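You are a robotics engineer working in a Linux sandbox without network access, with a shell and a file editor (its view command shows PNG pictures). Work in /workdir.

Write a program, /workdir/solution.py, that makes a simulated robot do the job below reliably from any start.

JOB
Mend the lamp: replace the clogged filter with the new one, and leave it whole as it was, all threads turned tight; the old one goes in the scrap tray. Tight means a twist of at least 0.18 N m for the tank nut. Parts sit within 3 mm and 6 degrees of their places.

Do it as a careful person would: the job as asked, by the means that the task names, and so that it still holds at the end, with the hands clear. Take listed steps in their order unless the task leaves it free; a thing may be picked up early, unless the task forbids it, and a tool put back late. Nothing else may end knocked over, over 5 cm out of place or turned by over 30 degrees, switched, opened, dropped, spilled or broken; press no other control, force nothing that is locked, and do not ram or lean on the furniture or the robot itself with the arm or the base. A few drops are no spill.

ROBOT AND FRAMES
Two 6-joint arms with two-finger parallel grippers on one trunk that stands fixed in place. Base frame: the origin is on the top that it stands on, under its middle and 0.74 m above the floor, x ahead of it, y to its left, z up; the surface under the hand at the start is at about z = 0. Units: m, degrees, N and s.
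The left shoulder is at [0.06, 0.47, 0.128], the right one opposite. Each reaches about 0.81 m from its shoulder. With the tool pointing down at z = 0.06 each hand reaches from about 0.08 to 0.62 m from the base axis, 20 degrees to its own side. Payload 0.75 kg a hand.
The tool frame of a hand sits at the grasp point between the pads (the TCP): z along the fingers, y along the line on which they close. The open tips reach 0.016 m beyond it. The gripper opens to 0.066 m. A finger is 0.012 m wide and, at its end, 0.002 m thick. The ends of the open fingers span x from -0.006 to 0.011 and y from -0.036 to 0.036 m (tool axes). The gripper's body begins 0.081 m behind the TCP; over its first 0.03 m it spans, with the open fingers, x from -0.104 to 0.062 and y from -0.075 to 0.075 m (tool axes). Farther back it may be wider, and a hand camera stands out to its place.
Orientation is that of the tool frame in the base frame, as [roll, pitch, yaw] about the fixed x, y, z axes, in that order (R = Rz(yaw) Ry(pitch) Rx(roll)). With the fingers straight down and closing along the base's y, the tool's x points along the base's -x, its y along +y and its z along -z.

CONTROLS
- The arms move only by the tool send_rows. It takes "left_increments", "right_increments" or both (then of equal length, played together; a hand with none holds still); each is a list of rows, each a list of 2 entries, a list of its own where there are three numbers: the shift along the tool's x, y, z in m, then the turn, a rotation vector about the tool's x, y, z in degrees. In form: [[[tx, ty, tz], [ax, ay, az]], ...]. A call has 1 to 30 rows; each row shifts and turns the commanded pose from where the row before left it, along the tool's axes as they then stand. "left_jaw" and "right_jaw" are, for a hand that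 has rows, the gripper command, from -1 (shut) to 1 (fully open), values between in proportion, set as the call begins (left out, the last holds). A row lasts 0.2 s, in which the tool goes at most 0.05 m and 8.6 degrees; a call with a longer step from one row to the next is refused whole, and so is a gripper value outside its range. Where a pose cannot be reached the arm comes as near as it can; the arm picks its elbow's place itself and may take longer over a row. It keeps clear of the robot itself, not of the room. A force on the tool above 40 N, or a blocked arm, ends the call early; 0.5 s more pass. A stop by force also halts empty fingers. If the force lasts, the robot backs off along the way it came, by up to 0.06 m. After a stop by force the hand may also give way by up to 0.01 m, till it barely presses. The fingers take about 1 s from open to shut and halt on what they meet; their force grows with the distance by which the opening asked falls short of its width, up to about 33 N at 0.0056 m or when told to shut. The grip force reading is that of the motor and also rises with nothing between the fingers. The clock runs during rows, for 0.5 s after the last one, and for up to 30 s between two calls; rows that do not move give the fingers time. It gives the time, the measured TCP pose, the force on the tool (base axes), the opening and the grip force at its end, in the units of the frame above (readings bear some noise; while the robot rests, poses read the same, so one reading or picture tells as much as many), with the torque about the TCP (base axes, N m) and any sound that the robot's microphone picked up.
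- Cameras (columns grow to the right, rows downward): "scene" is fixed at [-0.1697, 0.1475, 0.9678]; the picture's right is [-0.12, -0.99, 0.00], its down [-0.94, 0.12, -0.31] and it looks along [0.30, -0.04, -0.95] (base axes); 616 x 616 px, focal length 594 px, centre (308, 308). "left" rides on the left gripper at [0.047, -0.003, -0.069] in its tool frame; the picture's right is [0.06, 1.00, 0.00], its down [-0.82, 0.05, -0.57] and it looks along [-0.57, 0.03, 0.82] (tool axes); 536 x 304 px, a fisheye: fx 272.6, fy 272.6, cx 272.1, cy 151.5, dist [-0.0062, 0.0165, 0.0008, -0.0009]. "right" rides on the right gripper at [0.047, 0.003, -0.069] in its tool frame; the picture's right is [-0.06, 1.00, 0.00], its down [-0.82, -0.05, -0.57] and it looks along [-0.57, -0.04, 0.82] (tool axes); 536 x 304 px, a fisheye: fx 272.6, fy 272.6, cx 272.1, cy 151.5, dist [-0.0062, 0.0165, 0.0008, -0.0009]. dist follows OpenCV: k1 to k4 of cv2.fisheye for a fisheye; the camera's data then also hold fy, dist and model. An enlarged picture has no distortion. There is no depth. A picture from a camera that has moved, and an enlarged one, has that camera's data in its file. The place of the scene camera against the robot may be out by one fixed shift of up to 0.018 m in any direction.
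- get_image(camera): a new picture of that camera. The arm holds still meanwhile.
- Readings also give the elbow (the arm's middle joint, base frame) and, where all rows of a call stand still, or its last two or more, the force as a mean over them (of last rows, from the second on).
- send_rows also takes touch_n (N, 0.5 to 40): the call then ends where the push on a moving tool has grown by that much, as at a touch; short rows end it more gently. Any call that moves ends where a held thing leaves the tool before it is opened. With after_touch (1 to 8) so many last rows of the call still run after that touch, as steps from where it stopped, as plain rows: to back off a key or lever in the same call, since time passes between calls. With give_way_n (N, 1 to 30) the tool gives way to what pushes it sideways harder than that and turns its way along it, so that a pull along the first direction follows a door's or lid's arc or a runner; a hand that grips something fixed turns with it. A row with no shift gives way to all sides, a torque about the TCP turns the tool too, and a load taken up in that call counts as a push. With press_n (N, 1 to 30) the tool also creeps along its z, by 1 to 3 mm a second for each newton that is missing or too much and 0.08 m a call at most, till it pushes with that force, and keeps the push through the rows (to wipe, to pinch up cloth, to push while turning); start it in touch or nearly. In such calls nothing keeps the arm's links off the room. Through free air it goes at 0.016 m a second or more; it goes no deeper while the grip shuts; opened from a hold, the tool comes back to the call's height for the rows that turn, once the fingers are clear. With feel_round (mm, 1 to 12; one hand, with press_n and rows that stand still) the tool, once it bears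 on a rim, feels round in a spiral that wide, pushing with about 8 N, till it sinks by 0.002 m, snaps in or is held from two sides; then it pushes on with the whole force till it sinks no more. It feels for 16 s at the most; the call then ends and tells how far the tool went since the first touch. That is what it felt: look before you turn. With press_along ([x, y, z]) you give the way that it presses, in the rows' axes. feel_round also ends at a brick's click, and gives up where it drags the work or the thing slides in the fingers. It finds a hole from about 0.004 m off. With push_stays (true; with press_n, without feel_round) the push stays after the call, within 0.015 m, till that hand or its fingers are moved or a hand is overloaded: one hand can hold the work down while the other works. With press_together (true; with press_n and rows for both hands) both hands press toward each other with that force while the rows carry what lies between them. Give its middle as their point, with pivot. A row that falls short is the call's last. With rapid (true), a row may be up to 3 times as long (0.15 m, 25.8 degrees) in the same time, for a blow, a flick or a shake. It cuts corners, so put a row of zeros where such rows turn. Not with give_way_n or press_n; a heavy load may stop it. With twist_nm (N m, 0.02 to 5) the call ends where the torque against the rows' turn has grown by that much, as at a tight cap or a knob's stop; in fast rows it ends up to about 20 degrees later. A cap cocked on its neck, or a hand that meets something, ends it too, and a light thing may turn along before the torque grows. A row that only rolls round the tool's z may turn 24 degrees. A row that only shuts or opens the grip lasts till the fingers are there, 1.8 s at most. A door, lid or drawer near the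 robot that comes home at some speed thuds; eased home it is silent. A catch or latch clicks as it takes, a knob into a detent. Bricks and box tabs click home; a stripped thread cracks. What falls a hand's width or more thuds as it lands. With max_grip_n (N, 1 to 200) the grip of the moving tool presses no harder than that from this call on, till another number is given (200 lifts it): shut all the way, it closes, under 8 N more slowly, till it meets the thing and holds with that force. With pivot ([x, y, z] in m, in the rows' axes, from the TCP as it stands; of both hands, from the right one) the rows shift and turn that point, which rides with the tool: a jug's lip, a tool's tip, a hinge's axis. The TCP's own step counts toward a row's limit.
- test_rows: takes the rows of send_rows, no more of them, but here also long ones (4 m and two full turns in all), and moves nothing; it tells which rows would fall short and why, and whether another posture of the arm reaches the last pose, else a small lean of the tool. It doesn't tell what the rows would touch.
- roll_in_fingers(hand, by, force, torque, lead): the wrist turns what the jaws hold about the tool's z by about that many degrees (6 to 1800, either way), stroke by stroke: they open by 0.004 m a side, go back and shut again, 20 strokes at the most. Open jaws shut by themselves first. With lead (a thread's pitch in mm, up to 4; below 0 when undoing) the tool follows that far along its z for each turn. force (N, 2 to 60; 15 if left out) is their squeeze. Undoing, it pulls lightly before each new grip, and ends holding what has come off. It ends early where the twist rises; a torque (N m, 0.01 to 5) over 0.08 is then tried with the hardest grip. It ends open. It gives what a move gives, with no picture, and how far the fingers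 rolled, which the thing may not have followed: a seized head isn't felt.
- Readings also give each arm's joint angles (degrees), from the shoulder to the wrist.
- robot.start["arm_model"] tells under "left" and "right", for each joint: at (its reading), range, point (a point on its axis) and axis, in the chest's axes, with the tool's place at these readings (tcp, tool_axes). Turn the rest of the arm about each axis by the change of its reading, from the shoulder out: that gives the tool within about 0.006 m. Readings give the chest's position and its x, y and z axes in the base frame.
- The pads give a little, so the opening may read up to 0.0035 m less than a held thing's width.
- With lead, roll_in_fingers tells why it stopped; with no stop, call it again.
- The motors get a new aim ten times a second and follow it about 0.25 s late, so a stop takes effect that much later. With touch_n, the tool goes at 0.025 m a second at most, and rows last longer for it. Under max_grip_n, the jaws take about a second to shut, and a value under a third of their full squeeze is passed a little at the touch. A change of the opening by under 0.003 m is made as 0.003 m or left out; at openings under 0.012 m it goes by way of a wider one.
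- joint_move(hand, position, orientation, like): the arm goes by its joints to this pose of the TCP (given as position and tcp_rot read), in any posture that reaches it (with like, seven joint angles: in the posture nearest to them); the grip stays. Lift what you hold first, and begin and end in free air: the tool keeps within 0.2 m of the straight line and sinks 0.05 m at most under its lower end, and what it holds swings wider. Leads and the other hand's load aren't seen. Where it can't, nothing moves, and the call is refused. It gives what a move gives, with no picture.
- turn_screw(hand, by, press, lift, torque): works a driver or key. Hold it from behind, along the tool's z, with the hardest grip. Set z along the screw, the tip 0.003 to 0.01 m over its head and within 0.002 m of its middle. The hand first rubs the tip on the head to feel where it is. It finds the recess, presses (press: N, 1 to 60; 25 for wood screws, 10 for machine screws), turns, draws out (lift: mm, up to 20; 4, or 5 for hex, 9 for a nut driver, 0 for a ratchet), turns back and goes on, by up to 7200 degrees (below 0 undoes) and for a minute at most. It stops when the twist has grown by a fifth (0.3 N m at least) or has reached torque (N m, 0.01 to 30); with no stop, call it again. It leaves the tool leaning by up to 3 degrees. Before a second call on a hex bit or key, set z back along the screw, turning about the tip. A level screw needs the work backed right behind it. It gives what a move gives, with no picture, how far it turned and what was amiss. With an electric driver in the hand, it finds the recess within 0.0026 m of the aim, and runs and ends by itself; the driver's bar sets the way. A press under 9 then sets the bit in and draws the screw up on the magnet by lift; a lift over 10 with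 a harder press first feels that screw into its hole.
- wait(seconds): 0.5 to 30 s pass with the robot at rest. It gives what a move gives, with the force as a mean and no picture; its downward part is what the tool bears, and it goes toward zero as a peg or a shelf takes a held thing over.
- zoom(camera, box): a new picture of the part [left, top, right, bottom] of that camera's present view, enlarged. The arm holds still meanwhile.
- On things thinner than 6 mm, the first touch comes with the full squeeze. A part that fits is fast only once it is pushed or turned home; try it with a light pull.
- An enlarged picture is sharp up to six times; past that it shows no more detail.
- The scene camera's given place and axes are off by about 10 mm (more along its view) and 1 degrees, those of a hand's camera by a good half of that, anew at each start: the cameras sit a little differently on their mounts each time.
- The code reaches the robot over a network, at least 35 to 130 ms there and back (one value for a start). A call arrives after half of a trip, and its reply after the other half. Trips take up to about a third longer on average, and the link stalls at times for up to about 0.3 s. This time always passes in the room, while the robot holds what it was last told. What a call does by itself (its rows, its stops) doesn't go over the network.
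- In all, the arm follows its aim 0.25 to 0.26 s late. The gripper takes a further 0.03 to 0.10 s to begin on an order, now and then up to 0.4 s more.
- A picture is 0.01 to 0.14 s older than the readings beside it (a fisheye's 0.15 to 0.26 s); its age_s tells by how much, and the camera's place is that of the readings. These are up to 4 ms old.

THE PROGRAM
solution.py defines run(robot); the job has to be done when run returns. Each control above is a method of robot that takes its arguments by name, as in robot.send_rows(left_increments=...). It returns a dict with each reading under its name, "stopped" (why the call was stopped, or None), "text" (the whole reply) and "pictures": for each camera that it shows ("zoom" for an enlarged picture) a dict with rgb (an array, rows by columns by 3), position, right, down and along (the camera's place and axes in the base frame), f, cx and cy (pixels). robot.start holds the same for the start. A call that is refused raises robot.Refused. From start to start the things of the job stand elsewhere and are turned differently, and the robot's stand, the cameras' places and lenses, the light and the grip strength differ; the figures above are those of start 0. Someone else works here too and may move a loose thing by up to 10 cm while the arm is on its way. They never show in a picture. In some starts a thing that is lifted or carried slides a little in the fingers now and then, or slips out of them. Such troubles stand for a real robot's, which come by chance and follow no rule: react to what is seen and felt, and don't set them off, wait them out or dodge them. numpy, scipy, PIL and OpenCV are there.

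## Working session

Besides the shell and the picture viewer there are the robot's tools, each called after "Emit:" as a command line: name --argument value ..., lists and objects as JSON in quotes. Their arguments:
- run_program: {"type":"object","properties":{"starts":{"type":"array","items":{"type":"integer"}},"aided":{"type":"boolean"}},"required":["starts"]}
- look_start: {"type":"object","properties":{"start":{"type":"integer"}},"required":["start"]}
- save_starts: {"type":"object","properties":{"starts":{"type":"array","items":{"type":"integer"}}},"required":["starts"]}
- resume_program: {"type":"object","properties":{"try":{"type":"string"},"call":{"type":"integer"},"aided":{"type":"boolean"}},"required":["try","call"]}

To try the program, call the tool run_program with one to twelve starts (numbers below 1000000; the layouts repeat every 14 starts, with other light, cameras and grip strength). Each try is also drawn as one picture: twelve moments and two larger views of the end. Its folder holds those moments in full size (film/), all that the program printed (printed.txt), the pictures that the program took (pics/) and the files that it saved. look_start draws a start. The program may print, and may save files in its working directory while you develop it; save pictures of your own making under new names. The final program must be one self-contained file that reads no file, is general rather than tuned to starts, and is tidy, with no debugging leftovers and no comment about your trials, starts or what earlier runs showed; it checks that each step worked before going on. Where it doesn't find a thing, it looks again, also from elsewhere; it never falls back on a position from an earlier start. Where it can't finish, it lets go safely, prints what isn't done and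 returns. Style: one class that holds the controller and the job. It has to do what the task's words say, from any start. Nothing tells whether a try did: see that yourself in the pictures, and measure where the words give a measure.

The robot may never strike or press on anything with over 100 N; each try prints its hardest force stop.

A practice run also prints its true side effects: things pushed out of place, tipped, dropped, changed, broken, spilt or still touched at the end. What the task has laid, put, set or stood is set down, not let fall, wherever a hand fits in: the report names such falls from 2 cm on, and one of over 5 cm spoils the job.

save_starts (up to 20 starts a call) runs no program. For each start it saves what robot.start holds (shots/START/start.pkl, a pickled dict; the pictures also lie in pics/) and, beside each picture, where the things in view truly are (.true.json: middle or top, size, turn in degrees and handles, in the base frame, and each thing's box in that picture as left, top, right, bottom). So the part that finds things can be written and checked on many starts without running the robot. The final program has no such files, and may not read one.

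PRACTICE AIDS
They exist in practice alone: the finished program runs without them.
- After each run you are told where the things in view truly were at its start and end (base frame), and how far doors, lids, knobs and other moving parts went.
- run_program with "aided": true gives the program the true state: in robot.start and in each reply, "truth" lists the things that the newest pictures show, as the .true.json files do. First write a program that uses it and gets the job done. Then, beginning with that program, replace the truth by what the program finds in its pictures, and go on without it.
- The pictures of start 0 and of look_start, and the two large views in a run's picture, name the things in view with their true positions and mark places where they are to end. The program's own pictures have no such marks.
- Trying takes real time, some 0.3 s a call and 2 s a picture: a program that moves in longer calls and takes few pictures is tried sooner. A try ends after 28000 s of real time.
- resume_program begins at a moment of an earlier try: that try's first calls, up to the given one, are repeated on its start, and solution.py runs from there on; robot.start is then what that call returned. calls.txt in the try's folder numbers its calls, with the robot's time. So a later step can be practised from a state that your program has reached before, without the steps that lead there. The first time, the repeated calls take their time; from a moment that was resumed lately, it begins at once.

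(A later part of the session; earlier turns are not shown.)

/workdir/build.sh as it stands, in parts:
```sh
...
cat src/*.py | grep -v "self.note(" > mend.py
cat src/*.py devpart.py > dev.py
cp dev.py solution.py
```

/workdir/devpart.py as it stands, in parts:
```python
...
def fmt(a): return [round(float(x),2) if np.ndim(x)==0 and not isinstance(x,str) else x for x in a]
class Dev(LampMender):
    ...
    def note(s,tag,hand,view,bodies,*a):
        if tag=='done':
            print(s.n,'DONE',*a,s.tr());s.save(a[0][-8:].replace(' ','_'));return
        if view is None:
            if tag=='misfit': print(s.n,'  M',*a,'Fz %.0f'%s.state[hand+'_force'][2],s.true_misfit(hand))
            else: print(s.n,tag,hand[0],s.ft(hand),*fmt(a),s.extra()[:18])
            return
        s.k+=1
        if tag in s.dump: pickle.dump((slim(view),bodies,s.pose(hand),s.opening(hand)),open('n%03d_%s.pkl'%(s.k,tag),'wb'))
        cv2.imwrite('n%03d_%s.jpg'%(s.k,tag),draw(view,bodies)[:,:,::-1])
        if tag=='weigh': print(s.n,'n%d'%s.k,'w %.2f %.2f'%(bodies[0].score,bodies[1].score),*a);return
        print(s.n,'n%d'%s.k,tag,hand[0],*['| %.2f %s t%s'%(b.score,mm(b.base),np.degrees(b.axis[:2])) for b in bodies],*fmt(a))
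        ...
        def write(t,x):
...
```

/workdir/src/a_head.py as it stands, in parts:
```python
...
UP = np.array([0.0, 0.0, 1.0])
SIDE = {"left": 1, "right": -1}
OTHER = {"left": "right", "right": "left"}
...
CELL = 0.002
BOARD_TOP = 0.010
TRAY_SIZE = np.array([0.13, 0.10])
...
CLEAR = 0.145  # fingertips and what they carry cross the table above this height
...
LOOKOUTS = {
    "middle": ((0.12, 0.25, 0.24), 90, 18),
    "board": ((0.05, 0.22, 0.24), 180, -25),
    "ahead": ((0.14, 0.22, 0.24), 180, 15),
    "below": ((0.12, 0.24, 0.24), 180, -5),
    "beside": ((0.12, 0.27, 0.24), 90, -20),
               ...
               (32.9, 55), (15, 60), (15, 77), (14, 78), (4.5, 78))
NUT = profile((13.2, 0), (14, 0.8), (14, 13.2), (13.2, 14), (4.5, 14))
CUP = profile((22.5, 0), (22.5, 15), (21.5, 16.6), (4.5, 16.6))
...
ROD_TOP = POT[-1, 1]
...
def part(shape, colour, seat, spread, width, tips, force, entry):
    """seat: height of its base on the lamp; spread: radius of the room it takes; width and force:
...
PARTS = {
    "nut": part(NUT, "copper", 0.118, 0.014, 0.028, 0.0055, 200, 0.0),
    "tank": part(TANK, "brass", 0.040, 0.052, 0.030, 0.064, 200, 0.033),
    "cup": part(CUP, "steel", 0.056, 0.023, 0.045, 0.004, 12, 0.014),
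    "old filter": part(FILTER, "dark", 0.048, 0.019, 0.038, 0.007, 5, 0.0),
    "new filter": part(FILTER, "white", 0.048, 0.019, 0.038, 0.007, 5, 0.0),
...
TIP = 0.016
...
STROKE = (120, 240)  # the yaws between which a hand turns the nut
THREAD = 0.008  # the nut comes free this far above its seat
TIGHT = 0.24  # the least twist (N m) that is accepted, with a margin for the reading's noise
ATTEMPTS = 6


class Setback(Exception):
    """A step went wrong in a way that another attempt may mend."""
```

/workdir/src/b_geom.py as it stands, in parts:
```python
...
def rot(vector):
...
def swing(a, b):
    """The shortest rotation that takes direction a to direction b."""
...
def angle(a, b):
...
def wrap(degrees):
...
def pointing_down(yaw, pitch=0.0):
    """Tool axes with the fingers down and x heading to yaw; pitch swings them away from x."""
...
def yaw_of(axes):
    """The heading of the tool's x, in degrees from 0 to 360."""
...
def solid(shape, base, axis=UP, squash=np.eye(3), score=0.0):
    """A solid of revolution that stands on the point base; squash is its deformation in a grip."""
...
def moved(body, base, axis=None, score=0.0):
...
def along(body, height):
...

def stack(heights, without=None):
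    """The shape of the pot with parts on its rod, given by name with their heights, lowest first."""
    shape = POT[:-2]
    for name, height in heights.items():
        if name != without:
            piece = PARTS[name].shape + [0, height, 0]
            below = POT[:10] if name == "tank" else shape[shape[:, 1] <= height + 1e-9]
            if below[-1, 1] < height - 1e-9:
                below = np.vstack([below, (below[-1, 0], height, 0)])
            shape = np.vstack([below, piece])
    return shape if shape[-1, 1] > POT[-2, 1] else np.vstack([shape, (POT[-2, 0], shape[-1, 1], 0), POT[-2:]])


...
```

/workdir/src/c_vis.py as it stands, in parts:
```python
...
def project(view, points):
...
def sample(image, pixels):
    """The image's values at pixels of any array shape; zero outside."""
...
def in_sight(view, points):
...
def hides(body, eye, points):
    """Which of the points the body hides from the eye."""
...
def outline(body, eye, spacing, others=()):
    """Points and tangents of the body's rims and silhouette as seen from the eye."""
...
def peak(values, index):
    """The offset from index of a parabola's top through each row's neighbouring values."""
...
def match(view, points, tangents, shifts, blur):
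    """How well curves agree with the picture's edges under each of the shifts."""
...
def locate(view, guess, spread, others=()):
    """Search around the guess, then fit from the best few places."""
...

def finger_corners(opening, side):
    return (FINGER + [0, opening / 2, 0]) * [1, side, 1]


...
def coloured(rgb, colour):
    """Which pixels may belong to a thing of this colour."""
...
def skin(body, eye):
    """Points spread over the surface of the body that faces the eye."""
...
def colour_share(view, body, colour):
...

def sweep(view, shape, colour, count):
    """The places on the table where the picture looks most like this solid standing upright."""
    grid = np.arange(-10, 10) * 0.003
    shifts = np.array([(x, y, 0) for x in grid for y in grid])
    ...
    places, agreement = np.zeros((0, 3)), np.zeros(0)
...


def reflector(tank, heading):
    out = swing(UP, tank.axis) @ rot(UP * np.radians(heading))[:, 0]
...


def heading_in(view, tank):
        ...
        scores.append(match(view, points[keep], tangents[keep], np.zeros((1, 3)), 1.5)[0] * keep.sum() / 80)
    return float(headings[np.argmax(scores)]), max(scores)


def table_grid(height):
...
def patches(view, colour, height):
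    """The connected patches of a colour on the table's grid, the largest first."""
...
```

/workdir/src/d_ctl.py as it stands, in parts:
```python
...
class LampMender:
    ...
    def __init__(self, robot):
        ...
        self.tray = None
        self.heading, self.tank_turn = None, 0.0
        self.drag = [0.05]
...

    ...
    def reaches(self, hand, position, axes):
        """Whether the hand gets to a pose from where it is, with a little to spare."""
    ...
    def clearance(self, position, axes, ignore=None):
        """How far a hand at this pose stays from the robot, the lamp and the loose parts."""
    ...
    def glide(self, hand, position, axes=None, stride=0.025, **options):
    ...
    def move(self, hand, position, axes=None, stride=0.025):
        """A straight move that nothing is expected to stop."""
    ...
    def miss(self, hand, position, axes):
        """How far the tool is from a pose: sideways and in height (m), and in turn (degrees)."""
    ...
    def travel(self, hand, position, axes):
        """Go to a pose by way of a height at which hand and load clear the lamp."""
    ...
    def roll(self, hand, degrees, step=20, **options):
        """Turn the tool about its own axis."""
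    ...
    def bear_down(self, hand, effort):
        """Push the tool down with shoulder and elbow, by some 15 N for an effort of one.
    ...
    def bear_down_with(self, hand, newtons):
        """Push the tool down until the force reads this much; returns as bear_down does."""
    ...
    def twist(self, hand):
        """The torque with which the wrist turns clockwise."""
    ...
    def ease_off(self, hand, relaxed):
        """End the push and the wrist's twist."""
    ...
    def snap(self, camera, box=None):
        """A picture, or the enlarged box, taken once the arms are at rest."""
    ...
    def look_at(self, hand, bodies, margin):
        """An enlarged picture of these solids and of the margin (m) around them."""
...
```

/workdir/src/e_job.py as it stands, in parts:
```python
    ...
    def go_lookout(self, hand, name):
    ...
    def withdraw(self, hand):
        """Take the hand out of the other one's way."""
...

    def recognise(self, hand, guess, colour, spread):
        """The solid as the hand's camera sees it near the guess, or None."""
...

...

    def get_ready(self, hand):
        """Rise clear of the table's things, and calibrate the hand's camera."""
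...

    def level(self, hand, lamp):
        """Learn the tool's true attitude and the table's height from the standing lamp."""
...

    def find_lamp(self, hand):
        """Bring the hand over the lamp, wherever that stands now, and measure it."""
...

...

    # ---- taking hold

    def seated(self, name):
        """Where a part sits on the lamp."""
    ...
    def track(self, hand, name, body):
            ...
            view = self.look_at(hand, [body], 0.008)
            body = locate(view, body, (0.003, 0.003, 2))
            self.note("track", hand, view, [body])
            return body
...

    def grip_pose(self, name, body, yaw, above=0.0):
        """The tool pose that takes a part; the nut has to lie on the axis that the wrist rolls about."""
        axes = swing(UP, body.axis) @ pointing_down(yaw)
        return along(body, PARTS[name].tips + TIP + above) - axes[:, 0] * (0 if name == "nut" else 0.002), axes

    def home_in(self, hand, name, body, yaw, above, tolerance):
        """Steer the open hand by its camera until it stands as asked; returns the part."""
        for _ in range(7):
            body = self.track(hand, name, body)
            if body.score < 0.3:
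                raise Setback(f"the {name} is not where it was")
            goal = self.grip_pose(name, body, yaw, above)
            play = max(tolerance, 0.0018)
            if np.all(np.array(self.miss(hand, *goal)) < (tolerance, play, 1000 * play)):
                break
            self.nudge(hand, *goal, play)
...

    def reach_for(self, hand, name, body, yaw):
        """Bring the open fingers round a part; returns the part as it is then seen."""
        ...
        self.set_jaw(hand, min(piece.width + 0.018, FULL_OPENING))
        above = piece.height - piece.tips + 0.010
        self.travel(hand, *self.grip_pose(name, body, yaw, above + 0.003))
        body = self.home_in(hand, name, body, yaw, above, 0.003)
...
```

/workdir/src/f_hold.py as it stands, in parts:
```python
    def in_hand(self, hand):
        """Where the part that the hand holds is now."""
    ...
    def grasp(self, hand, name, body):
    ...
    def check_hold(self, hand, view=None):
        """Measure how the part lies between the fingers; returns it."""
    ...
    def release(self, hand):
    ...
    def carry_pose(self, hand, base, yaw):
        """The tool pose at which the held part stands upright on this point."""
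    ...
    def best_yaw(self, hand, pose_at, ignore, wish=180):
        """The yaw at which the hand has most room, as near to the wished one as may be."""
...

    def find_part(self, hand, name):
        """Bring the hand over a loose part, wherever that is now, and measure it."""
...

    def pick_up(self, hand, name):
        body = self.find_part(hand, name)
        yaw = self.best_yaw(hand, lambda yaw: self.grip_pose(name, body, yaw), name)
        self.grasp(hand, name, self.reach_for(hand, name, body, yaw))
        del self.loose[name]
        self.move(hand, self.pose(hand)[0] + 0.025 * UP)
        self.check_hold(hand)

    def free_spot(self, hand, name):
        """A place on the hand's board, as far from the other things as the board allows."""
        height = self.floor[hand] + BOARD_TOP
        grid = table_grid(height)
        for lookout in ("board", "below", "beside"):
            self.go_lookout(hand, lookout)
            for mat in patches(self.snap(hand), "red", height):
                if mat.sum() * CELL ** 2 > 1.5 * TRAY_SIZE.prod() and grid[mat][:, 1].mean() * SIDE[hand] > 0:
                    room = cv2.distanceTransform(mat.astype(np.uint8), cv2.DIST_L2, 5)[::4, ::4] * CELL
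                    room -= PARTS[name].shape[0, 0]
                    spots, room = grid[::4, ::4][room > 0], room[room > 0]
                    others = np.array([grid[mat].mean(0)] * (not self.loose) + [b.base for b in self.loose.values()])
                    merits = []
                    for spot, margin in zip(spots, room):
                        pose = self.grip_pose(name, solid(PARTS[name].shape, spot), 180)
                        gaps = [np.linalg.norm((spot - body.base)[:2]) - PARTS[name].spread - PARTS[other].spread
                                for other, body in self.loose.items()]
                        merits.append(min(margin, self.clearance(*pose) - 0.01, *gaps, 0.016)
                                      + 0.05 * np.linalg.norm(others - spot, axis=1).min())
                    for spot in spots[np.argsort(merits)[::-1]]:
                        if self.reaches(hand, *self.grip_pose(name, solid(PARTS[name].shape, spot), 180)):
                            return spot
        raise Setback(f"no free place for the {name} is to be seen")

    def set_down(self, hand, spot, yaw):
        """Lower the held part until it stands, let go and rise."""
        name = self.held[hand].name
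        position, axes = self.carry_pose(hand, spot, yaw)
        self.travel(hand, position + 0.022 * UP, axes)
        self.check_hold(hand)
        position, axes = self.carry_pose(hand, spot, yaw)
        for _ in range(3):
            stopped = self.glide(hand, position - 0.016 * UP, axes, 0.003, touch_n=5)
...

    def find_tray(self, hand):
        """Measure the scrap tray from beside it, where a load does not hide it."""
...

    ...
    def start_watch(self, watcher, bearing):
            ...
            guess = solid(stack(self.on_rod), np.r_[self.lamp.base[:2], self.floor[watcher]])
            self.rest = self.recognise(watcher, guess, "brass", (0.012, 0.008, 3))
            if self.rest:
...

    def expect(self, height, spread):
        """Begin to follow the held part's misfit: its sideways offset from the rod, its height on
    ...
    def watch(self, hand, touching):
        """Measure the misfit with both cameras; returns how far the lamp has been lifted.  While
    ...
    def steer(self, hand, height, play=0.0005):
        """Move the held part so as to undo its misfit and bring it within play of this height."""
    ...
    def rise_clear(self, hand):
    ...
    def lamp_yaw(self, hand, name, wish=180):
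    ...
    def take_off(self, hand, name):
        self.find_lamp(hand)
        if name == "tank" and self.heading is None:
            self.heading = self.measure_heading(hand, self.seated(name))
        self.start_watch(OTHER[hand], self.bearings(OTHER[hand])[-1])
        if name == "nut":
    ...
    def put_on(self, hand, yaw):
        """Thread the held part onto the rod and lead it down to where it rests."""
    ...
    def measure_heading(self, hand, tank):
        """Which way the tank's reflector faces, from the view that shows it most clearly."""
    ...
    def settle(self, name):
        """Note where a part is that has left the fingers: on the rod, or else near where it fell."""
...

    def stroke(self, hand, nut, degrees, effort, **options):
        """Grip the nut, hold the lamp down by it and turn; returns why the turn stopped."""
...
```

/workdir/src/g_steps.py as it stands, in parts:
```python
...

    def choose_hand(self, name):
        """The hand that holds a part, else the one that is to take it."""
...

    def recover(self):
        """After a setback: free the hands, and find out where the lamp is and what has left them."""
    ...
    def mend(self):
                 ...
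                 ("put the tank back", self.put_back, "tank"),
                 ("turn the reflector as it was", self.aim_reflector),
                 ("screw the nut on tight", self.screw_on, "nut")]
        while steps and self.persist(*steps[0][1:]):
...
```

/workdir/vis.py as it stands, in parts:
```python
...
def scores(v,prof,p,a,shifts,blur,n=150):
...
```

View /workdir/m1.png

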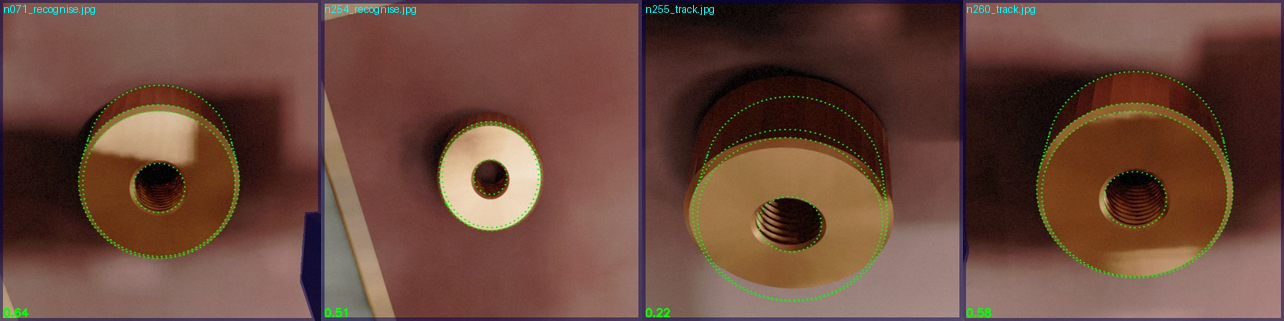

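```bash
cd /workdir && cat > ed.py <<'E'
def sub(f,a,b,c=1):
    f='/workdir/src/'+f;s=open(f).read(); assert a in s,(f,a[:70]); open(f,'w').write(s.replace(a,b,c))
def between(f,a,b,new):
    f='/workdir/src/'+f;s=open(f).read(); i=s.index(a); j=s.index(b,i) if b else len(s); open(f,'w').write(s[:i]+new+s[j:])
E
python3 - <<'E'
from ed import *
sub('a_head.py','(13.2, 14), (4.5, 14))','(13.2, 14), (5.2, 14))')
sub('a_head.py','ATTEMPTS = 6\n','SLANT = 38  # how far (degrees) a hand can lean with its fingertips near the table\nATTEMPTS = 6\n')
sub('b_geom.py','def stack(heights','''def middle_of(body):
    return along(body, body.shape[-1, 1] / 2)


def lies(body):
    return angle(body.axis, UP) > 55


def lowest(body):
    """The height of the solid's lowest point."""
    return body.base[2] + np.min(body.shape[:, 1] * body.axis[2] - body.shape[:, 0] * np.linalg.norm(body.axis[:2]))


def resting(shape, place, tilt=0.0, heading=0.0):
    """A solid that leans so far towards this heading, with its middle over a place on the ground."""
    body = solid(shape, place, rot(UP * np.radians(heading)) @ rot([0, np.radians(tilt), 0]) @ UP)
    return moved(body, 2 * body.base - np.r_[middle_of(body)[:2], lowest(body)])


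def stack(heights''')
sub('c_vis.py','def finger_corners(','''def locate_loose(view, guess, spread):
    """Locate a solid that may stand, lean or lie; standing is preferred."""
    middle, ground = middle_of(guess), lowest(guess)

    def attempt(tilt, heading):
        body = resting(guess.shape, (0, 0, ground), tilt, heading)
        seen = view.eye + (middle - view.eye) * (middle_of(body) - view.eye)[2] / (middle - view.eye)[2]
        return locate(view, moved(body, body.base + np.r_[seen[:2], 0]), (*spread, 15 if tilt else 1))

    fits = [attempt(0, 0)] + [locate(view, guess, (*spread, 4))] * (angle(guess.axis, UP) > 3)
    if max(body.score for body in fits) < 0.5:
        fits += [attempt(tilt, heading) for tilt, step in ((22, 60), (90, 30)) for heading in range(0, 360, step)]
    return max(fits, key=lambda body: body.score - 0.008 * min(angle(body.axis, UP), 10))


def finger_corners(''')
between('c_vis.py','def sweep(','def reflector','''def sweep(view, templates, colour, count):
    """The places on the table where the picture looks most like one of these solids at the origin."""
    grid = np.arange(-10, 10) * 0.003
    shifts = np.array([(x, y, 0) for x in grid for y in grid])
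    tint = (coloured(view.rgb, colour) * view.free).astype(np.float32)
    candidates = []
    for corner in table_grid(BOARD_TOP / 2)[15::30, 15::30].reshape(-1, 3):
        for body in (moved(template, template.base + corner) for template in templates):
            near = np.linalg.norm(corner - view.eye) < view.focal * 0.0021
            if near and in_sight(view, middle_of(body) + shifts[::7]).any():
                share = sample(tint, project(view, skin(body, view.eye)[::2] + shifts[:, None])).mean((1, 2))
                agreement = share * match(view, *outline(body, view.eye, 0.004), shifts, 1.0)
                candidates += [moved(body, body.base + shifts[k], score=agreement[k])
                               for k in np.argsort(agreement)[-12:] if agreement[k] > 0.1]
    found = []
    for body in sorted(candidates, key=lambda candidate: -candidate.score):
        if all(np.linalg.norm(middle_of(body) - middle_of(other)) > 1.2 * body.shape[:, 0].max() for other in found):
            found.append(body)
    return found[:count]


''')
between('e_job.py','    def recognise(','    def get_ready','''    def recognise(self, hand, name, guess, spread):
        """The lamp or a loose part as the hand's camera sees it near the guess, or None."""
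        view = self.look_at(hand, [guess], 2 * spread[0] + 0.006)
        body = locate_loose(view, guess, spread) if name in PARTS else locate(view, guess, (*spread, 4))
        self.note("recognise", hand, view, [body], name, colour_share(view, body, self.colour(name)))
        least = 0.35 if name in ("lamp", "tank") else 0.42
        return body if body.score > least and colour_share(view, body, self.colour(name)) > 0.35 else None

    def colour(self, name):
        return PARTS[name].colour if name in PARTS else "brass"

    def scan(self, hand, name):
        """Look for the lamp or a loose part in all that the hand's camera shows."""
        shape = PARTS[name].shape if name in PARTS else stack(self.on_rod)
        taken = [body for other, body in self.loose.items() if other != name]
        attitudes = [[(0, 0)]]
        if name in PARTS:
            taken.append(self.lamp)
            attitudes.append([(90, heading) for heading in range(0, 360 if name == "tank" else 180, 20)])
        view = self.snap(hand)
        for group in attitudes:
            for guess in sweep(view, [resting(shape, np.zeros(3), *attitude) for attitude in group], self.colour(name), 4):
                if all(np.linalg.norm((middle_of(guess) - middle_of(body))[:2]) > 0.025 for body in taken):
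                    body = self.recognise(hand, name, guess, (0.006, 0.015))
                    if body and abs(lowest(body)) < 0.05:
                        return body
        return None

    def search(self, first_hand, name):
        """Look for a thing from one lookout after the other; returns it and the hand that saw it."""
        for lookout in sorted(LOOKOUTS, key=lambda other: other != ("board" if name in PARTS else "middle")):
            for hand in (first_hand, OTHER[first_hand]):
                if not self.held[hand]:
                    self.go_lookout(hand, lookout)
                    body = self.scan(hand, name)
                    if body:
                        return body, hand
        raise Setback(f"the {name} is not to be seen")

''')
between('e_job.py','    def find_lamp(','    # ---- taking hold','''    def hover(self, hand, point):
        """Bring the hand over a point, or as near to it as the arm reaches."""
        position, home = np.r_[point[:2] - (0.012, 0), CLEAR + 0.035], np.array([0.14, 0.2 * SIDE[hand], CLEAR + 0.035])
        for position in np.linspace(position, home, 24):
            if self.reaches(hand, position, pointing_down(180)) and self.clearance(position, pointing_down(180)) > -0.04:
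                break
        self.travel(hand, position, pointing_down(180))

    def find_lamp(self, hand):
        """Bring the hand over the lamp, wherever that stands now, and measure it."""
        self.withdraw(OTHER[hand])
        for _ in range(3):
            self.hover(hand, self.lamp.base)
            guess = solid(stack(self.on_rod), np.r_[self.lamp.base[:2], self.floor[hand]])
            lamp = self.recognise(hand, "lamp", guess, (0.012, 0.006))
            if lamp:
                self.lamp = lamp
                return lamp
            self.lamp = self.scan(hand, "lamp") or self.search(hand, "lamp")[0]
        raise Setback("the lamp is not to be seen from above")

    def find_part(self, hand, name):
        """Bring the hand over a loose part, wherever that is now, and measure it."""
        self.withdraw(OTHER[hand])
        for _ in range(3):
            guess = self.loose.get(name)
            if guess:
                self.hover(hand, middle_of(guess))
                body = self.recognise(hand, name, guess, (0.01, 0.008))
                if body:
                    self.loose[name] = body
                    return body
            self.loose[name] = guess and self.scan(hand, name) or self.search(hand, name)[0]
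        raise Setback(f"the {name} is not to be seen from above")

    def survey(self):
        for hand in SIDE:
            self.get_ready(hand)
        for hand in SIDE:
            lamp, seer = self.search(hand, "lamp")
            self.level(seer, lamp)
        for hand in SIDE:
            self.level(hand, self.find_lamp(hand))

''')
sub('e_job.py','''            body = locate(view, body, (0.003, 0.003, 2))
            self.note("track"''','''            body = locate_loose(view, body, (0.003, 0.004))
            self.note("track"''')
between('e_job.py','    def grip_pose(','    def home_in','''    def grip_pose(self, name, body, yaw, above=0.0):
        """The tool pose that takes a part.  The nut has to be on the axis that the wrist rolls
        about, and a lying part is taken at a slant, so that it can be stood up."""
        if lies(body):
            heading = np.degrees(np.arctan2(body.axis[1], body.axis[0]))
            facing = abs(wrap(heading - yaw)) < 90
            axes = pointing_down(heading, SLANT) if facing else pointing_down(heading + 180, -SLANT)
            return along(body, PARTS[name].height - 0.008) - axes[:, 2] * (TIP - 0.006 + above), axes
        axes = swing(UP, body.axis) @ pointing_down(yaw)
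        return along(body, PARTS[name].tips + TIP + above) - axes[:, 0] * (0 if name == "nut" else 0.002), axes

''')
sub('e_job.py','''            play = max(tolerance, 0.0018)
''','''            play = max(tolerance, 0.0018)
            self.note("miss", hand, None, [], (goal[0] - self.pose(hand)[0]) * 1000, self.miss(hand, *goal)[2])
''')
sub('e_job.py','''        above = piece.height - piece.tips + 0.010
''','''        above = 0.010 + (piece.width / 2 if lies(body) else piece.height - piece.tips)
''')
between('f_hold.py','    def find_part(','    def find_tray','''    def pick_up(self, hand, name):
        """Lift a loose part that the hand has just measured."""
        body = self.loose[name]
        yaw = self.best_yaw(hand, lambda yaw: self.grip_pose(name, body, yaw), name)
        self.grasp(hand, name, self.reach_for(hand, name, body, yaw))
        del self.loose[name]
        self.move(hand, self.pose(hand)[0] + 0.025 * UP)
        self.check_hold(hand)

    def stand_up(self, hand, name):
        """Set a lying part on its base."""
        spot = self.spots[name] = self.free_spot(hand, name)
        self.find_part(hand, name)
        self.pick_up(hand, name)
        self.set_down(hand, spot, 180)

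    def best_spot(self, hands, name, grid, usable):
        """The cell of the usable ones that these hands reach, and that leaves most room round a part."""
        room = cv2.distanceTransform(usable.astype(np.uint8), cv2.DIST_L2, 5)[::4, ::4] * CELL - PARTS[name].shape[0, 0]
        spots, room = grid[::4, ::4][room > 0], room[room > 0]
        others = {other: middle_of(body)[:2] for other, body in self.loose.items() if other != name}
        apart = np.array(list(others.values()) or [grid[usable].mean(0)[:2]])
        poses = [self.grip_pose(name, solid(PARTS[name].shape, spot), 180) for spot in spots]
        merits = []
        for spot, margin, pose in zip(spots, room, poses):
            gaps = [np.linalg.norm(spot[:2] - at) - PARTS[name].spread - PARTS[other].spread for other, at in others.items()]
            merits.append(min(margin, self.clearance(*pose, name) - 0.01, *gaps, 0.016)
                          + 0.05 * min(np.linalg.norm(apart - spot[:2], axis=1).min(), 0.12))
        for k in np.argsort(merits)[::-1]:
            if merits[k] > -0.004 and all(self.gets_to(hand, name, spots[k]) for hand in hands):
                return spots[k]
        return None

    def free_spot(self, hand, name):
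        """A place for a part on the hand's own board."""
        grid = table_grid(self.floor[hand] + BOARD_TOP)
        for lookout in ("board", "below", "beside"):
            self.go_lookout(hand, lookout)
            for mat in patches(self.snap(hand), "red", grid[0, 0, 2]):
                if mat.sum() * CELL ** 2 > 1.5 * TRAY_SIZE.prod() and grid[mat][:, 1].mean() * SIDE[hand] > 0:
                    spot = self.best_spot([hand], name, grid, mat)
                    if spot is not None:
                        return spot
        return self.shared_spot(hand, name)

    def shared_spot(self, hand, name):
        """A place for a part on the bare table, where both hands can get at it."""
        grid = table_grid(self.floor[hand])
        for seer in sorted(SIDE, key=lambda side: SIDE[side] * self.lamp.base[1]):
            if not self.held[seer]:
                self.go_lookout(seer, "middle")
                view = self.snap(seer)
                covered = sum(patches(view, "red", self.floor[seer] + BOARD_TOP), np.zeros(grid.shape[:2], np.uint8))
                bare = in_sight(view, grid) & (cv2.dilate(covered, np.ones((17, 17), np.uint8)) == 0)
                bare[bare] = ~hides(self.lamp, view.eye, grid[bare])
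                spot = self.best_spot(SIDE, name, grid, bare)
                self.note("shared", seer, view, [solid(PARTS[name].shape, spot)] if spot is not None else [])
                if spot is not None:
                    return spot
        raise Setback(f"no free place for the {name} is to be seen")

    def lower(self, hand, position, axes):
        """Lower the load until it stands, which is expected near this pose."""
        for _ in range(3):
            stopped = self.glide(hand, position - 0.016 * UP, axes, 0.003, touch_n=5)
            self.note("touch", hand, None, [], (self.pose(hand)[0][2] - position[2]) * 1000)
            if not stopped or self.pose(hand)[0][2] < position[2] + 0.008:
                return

    def set_down(self, hand, spot, yaw):
        """Lower the held part until it stands, let go and rise."""
        name = self.held[hand].name
        position, axes = self.carry_pose(hand, spot, yaw)
        self.travel(hand, position + 0.022 * UP, axes)
        self.check_hold(hand)
        self.lower(hand, *self.carry_pose(hand, spot, yaw))
        self.loose[name] = solid(PARTS[name].shape, self.in_hand(hand).base)
        self.release(hand)
        self.move(hand, self.pose(hand)[0] + (PARTS[name].height - PARTS[name].tips + 0.025) * UP, stride=0.012)
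        body = self.recognise(hand, name, self.loose[name], (0.004, 0.005))
        if not body:
            raise Setback(f"the {name} does not stand where it was put")
        self.loose[name] = body

''')
sub('f_hold.py','self.rest = self.recognise(watcher, guess, "brass", (0.012, 0.008, 3))','self.rest = self.recognise(watcher, "lamp", guess, (0.012, 0.008))')
sub('f_hold.py','''        if name == "tank" and self.heading is None:
            self.heading = self.measure_heading(hand, self.seated(name))
''','''        if "tank" in self.on_rod and name not in self.headings:
            self.headings[name] = self.measure_heading(hand, self.seated("tank"))
''')
sub('d_ctl.py','self.heading, self.tank_turn = None, 0.0','self.headings, self.tank_turn = {}, 0.0')
sub('c_vis.py','''    return float(headings[np.argmax(scores)]), max(scores)''','''    best = np.argmax(scores)
    return headings[best] + 2 * peak(np.roll(scores, 1 - best)[None], np.array([1]))[0], scores[best]''')
between('f_hold.py','    def stroke(',None,'''    def stroke(self, hand, nut, degrees):
        """Grip the nut, hold the lamp down by it and turn; returns whether the nut resisted."""
        self.grasp(hand, "nut", nut)
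        relaxed = self.bear_down(hand, 0.25)
        stopped = self.roll(hand, degrees, 13, twist_nm=0.13)
        if degrees > 0 and not stopped:
            self.drag.append(self.twist(hand))
        self.note("stroke", hand, None, [], self.on_rod["nut"] * 1000, self.twist(hand))
        self.ease_off(hand, relaxed)
        return bool(stopped)

    def regrip(self, hand, nut, yaw):
        """Let go of the nut and stand ready for the next stroke."""
        self.release(hand)
        self.roll(hand, yaw_of(self.pose(hand)[1]) - yaw, 23)
        return self.home_in(hand, "nut", nut, yaw, 0.0, 0.0008)

    def nut_gap(self):
        return self.on_rod["nut"] - PARTS["nut"].seat

    def comes_off(self, hand):
        """Try with a light pull whether the gripped nut has left its thread."""
        self.expect(self.on_rod["nut"], 0.001)
        self.watch(hand, True)
        height = self.misfit[2]
        self.steer(hand, height + 0.005)
        self.watch(hand, True)
        if self.misfit[2] > height + 0.0015:
            return True
        self.steer(hand, height)
        return False

    def unscrew(self, hand):
        """Undo the nut until it lifts off its thread; ends holding it."""
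        nut, resisted = self.reach_for(hand, "nut", self.seated("nut"), STROKE[0]), True
        for _ in range(36):
            if resisted and self.nut_gap() < 0.002:
                self.grasp(hand, "nut", nut)
                relaxed = self.bear_down_with(hand, 14)
                self.roll(hand, -30, 5)
                self.ease_off(hand, relaxed)
                resisted = False
            else:
                resisted = self.stroke(hand, nut, STROKE[0] - STROKE[1])
            if self.nut_gap() > THREAD - 0.0018 and self.comes_off(hand):
                return
            nut = self.regrip(hand, nut, STROKE[0])
        raise Setback("the nut does not come off")

    def run_down(self, hand, nut):
        """Run the nut down its thread to just above the tank; returns it, with the fingers open."""
        gaps = [self.nut_gap()]
        while len(gaps) < 7 or gaps[-7] - gaps[-1] > 0.0008:
            resisted = self.stroke(hand, nut, STROKE[1] - STROKE[0])
            nut = self.regrip(hand, nut, STROKE[1])
            gaps.append(self.nut_gap())
            if gaps[-1] < (0.002 if resisted else 0.0005):
                return nut
        self.take_off(hand, "nut")
        raise Setback("the nut does not run down its thread")

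    def tighten(self, hand, nut):
        """A slow stroke that feels for the tank, and from there holds the lamp down and turns the nut
        tight; returns whether it is.  What the wrist needs to turn the loose nut does not count."""
        self.grasp(hand, "nut", nut)
        drag, relaxed, twists = np.median(self.drag), self.bear_down(hand, 0.25), [0.0]
        while twists[-1] < 0.08 and len(twists) < 18:
            self.roll(hand, 7)
            twists.append(self.twist(hand) - drag)
        if twists[-1] >= 0.08:
            self.bear_down_with(hand, 16)
            for _ in range(15):
                self.roll(hand, 2)
                twists.append(self.twist(hand) - drag)
                if np.mean(twists[-2:]) > TIGHT:
                    break
            self.check_hold(hand)
        self.note("tighten", hand, None, [], drag, (self.held[hand].base[2] - TIP) * 1000, np.array(twists[-14:]) * 100)
        self.ease_off(hand, relaxed)
        fingers_clear_of_tank = self.held[hand].base[2] > TIP + 0.0015
        return np.mean(twists[-2:]) > TIGHT and fingers_clear_of_tank

''')
between('g_steps.py','    def choose_hand(','    def recover','''    def gets_to(self, hand, name, base):
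        """Whether the hand can hold a part upright on this point."""
        return self.reaches(hand, *self.grip_pose(name, solid(PARTS[name].shape, base + 0.03 * UP), 180))

    def rod_top(self):
        return np.r_[self.lamp.base[:2], ROD_TOP - 0.008]

    def whereabouts(self, name):
        """The point from which a part is to be taken."""
        return np.r_[middle_of(self.loose[name])[:2], 0] if name in self.loose else self.rod_top()

    def choose_hand(self, name, point):
        """The hand for a part: the one that has it or is nearer, if that gets to this point."""
        first = "left" if self.whereabouts(name)[1] > 0 or name in self.on_rod and "filter" in name else "right"
        first = OTHER[first] if self.held[OTHER[first]] else first
        return first if self.gets_to(first, name, point) else OTHER[first]

    def fetch(self, hand, name):
        """Get a part into this hand; one that is out of its reach is passed on by the other hand."""
        for _ in range(4):
            if self.held[hand]:
                return
            if name in self.loose:
                self.find_part(hand, name)
            if self.held[OTHER[hand]] or not self.gets_to(hand, name, self.whereabouts(name)):
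                self.pass_on(OTHER[hand], name)
            else:
                self.take(hand, name)
        raise Setback(f"the {name} cannot be got hold of")

    def take(self, hand, name):
        if name in self.on_rod:
            self.take_off(hand, name)
        elif lies(self.loose[name]):
            self.stand_up(hand, name)
        else:
            if name == "tank":
                self.tank_turn = wrap(self.headings[name] - self.measure_heading(hand, self.loose[name]))
            self.pick_up(hand, name)

    def pass_on(self, hand, name):
        if not self.held[hand]:
            self.spots[name] = self.shared_spot(hand, name)
            if name in self.loose:
                self.find_part(hand, name)
            self.take(hand, name)
        if self.held[hand]:
            self.withdraw(OTHER[hand])
            self.set_down(hand, self.spots[name], 180)

    def put_aside(self, name):
        hand = "right" if self.gets_to("right", name, self.whereabouts(name)) and not self.held["left"] else "left"
        hand = "right" if self.held["right"] else hand
        if not self.held[hand]:
            self.spots[name] = self.free_spot(hand, name)
        self.fetch(hand, name)
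        self.set_down(hand, self.spots[name], 180)

    def scrap(self, name):
        hand = self.choose_hand(name, (self.tray or self.find_tray("left")).middle)
        self.fetch(hand, name)
        tray = self.find_tray(hand)
        self.set_down(hand, tray.middle, np.degrees(np.arctan2(tray.long[1], tray.long[0])) % 180 + 90)
        tray = self.find_tray(hand)
        offset = middle_of(self.loose[name]) - tray.middle
        if np.any(np.abs([offset @ tray.long, offset @ np.cross(UP, tray.long)]) > TRAY_SIZE / 2 - 0.02):
            raise Setback(f"the {name} is not in the tray")

    def put_back(self, name):
        if self.on_rod.get(name) == PARTS[name].seat:
            return
        hand = self.choose_hand(name, self.rod_top())
        self.fetch(hand, name)
        wish = self.held[hand].yaw + self.tank_turn if name == "tank" else 180
        self.put_on(hand, self.lamp_yaw(hand, name, wish))
        self.let_go[name] = hand, self.in_hand(hand)
        self.release(hand)
        self.rise_clear(hand)
        self.settle(name)
        if self.on_rod.get(name) != PARTS[name].seat:
            raise Setback(f"the {name} does not sit on the lamp")

    def aim_reflector(self, name, tolerance):
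        """Turn the tank, or by its tight nut the whole lamp, until the reflector faces the way it
        did before that part was taken off."""
        hand = self.choose_hand(name, self.rod_top())
        for _ in range(6):
            self.find_lamp(hand)
            turn = np.clip(wrap(self.headings[name] - self.measure_heading(hand, self.seated("tank"))), -50, 50)
            if abs(turn) < tolerance:
                return
            body = self.reach_for(hand, name, self.seated(name), self.lamp_yaw(hand, name) - turn / 2)
            self.grasp(hand, name, body)
            (position, axes), spin = self.pose(hand), rot(body.axis * np.radians(turn))
            self.move(hand, position + 0.005 * UP, axes, 0.003)
            position, axes = body.base + spin @ (position - body.base), spin @ axes
            self.move(hand, position + 0.005 * UP, axes)
            self.lower(hand, position, axes)
            self.release(hand)
            self.rise_clear(hand)
        raise Setback("the reflector does not keep its heading")

    def screw_on(self, name):
        hand = self.choose_hand(name, self.rod_top())
        if name in self.on_rod:
            self.find_lamp(hand)
            nut = self.reach_for(hand, name, self.seated(name), STROKE[1])
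        else:
            self.fetch(hand, name)
            self.put_on(hand, STROKE[1])
            nut, self.on_rod[name] = self.in_hand(hand), self.misfit[2]
            self.lamp = solid(stack(self.on_rod), along(nut, -self.misfit[2]))
        if self.nut_gap() > 0.0005:
            nut = self.run_down(hand, nut)
        for _ in range(8):
            if self.tighten(hand, nut):
                self.release(hand)
                self.rise_clear(hand)
                return
            nut = self.regrip(hand, nut, STROKE[1])
        raise Setback("the nut is not tight yet")

''')
sub('g_steps.py','''                 ("turn the reflector as it was", self.aim_reflector),
                 ("screw the nut on tight", self.screw_on, "nut")]''','''                 ("turn the tank as it was", self.aim_reflector, "tank", 2.5),
                 ("screw the nut on tight", self.screw_on, "nut"),
                 ("turn the lamp as it was", self.aim_reflector, "nut", 15)]''')
s=open('devpart.py').read()
s=s.replace("            else: print(s.n,tag,hand[0],s.ft","            elif tag=='miss': print('   miss',*fmt(a))\n            else: print(s.n,tag,hand[0],s.ft")
open('devpart.py','w').write(s)
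E
grep -n "def travel" -A16 src/d_ctl.py
```

```text
171:    def travel(self, hand, position, axes):
172-        """Go to a pose by way of a height at which hand and load clear the lamp."""
173-        position, (at, turn) = np.array(position, float), self.pose(hand)
174-        load = self.held[hand]
175-        height = CLEAR + TIP + (PARTS[load.name].tips if load else 0)
176-        if np.linalg.norm((position - at)[:2]) > 0.03:
177-            if at[2] < height - 0.004:
178-                self.move(hand, np.r_[at[:2], height], turn)
179-            if abs(yaw_of(axes) - yaw_of(turn)) > 150:
180-                self.move(hand, np.r_[(at + position)[:2] / 2, max(height, at[2])], pointing_down(180), 0.035)
181-            if position[2] < height - 0.004:
182-                self.move(hand, np.r_[position[:2], height], axes, 0.035)
183-        self.move(hand, position, axes, 0.035)
184-
185-    def roll(self, hand, degrees, step=20, **options):
186-        """Turn the tool about its own axis."""
187-        count = int(abs(degrees) / step) + 1
```

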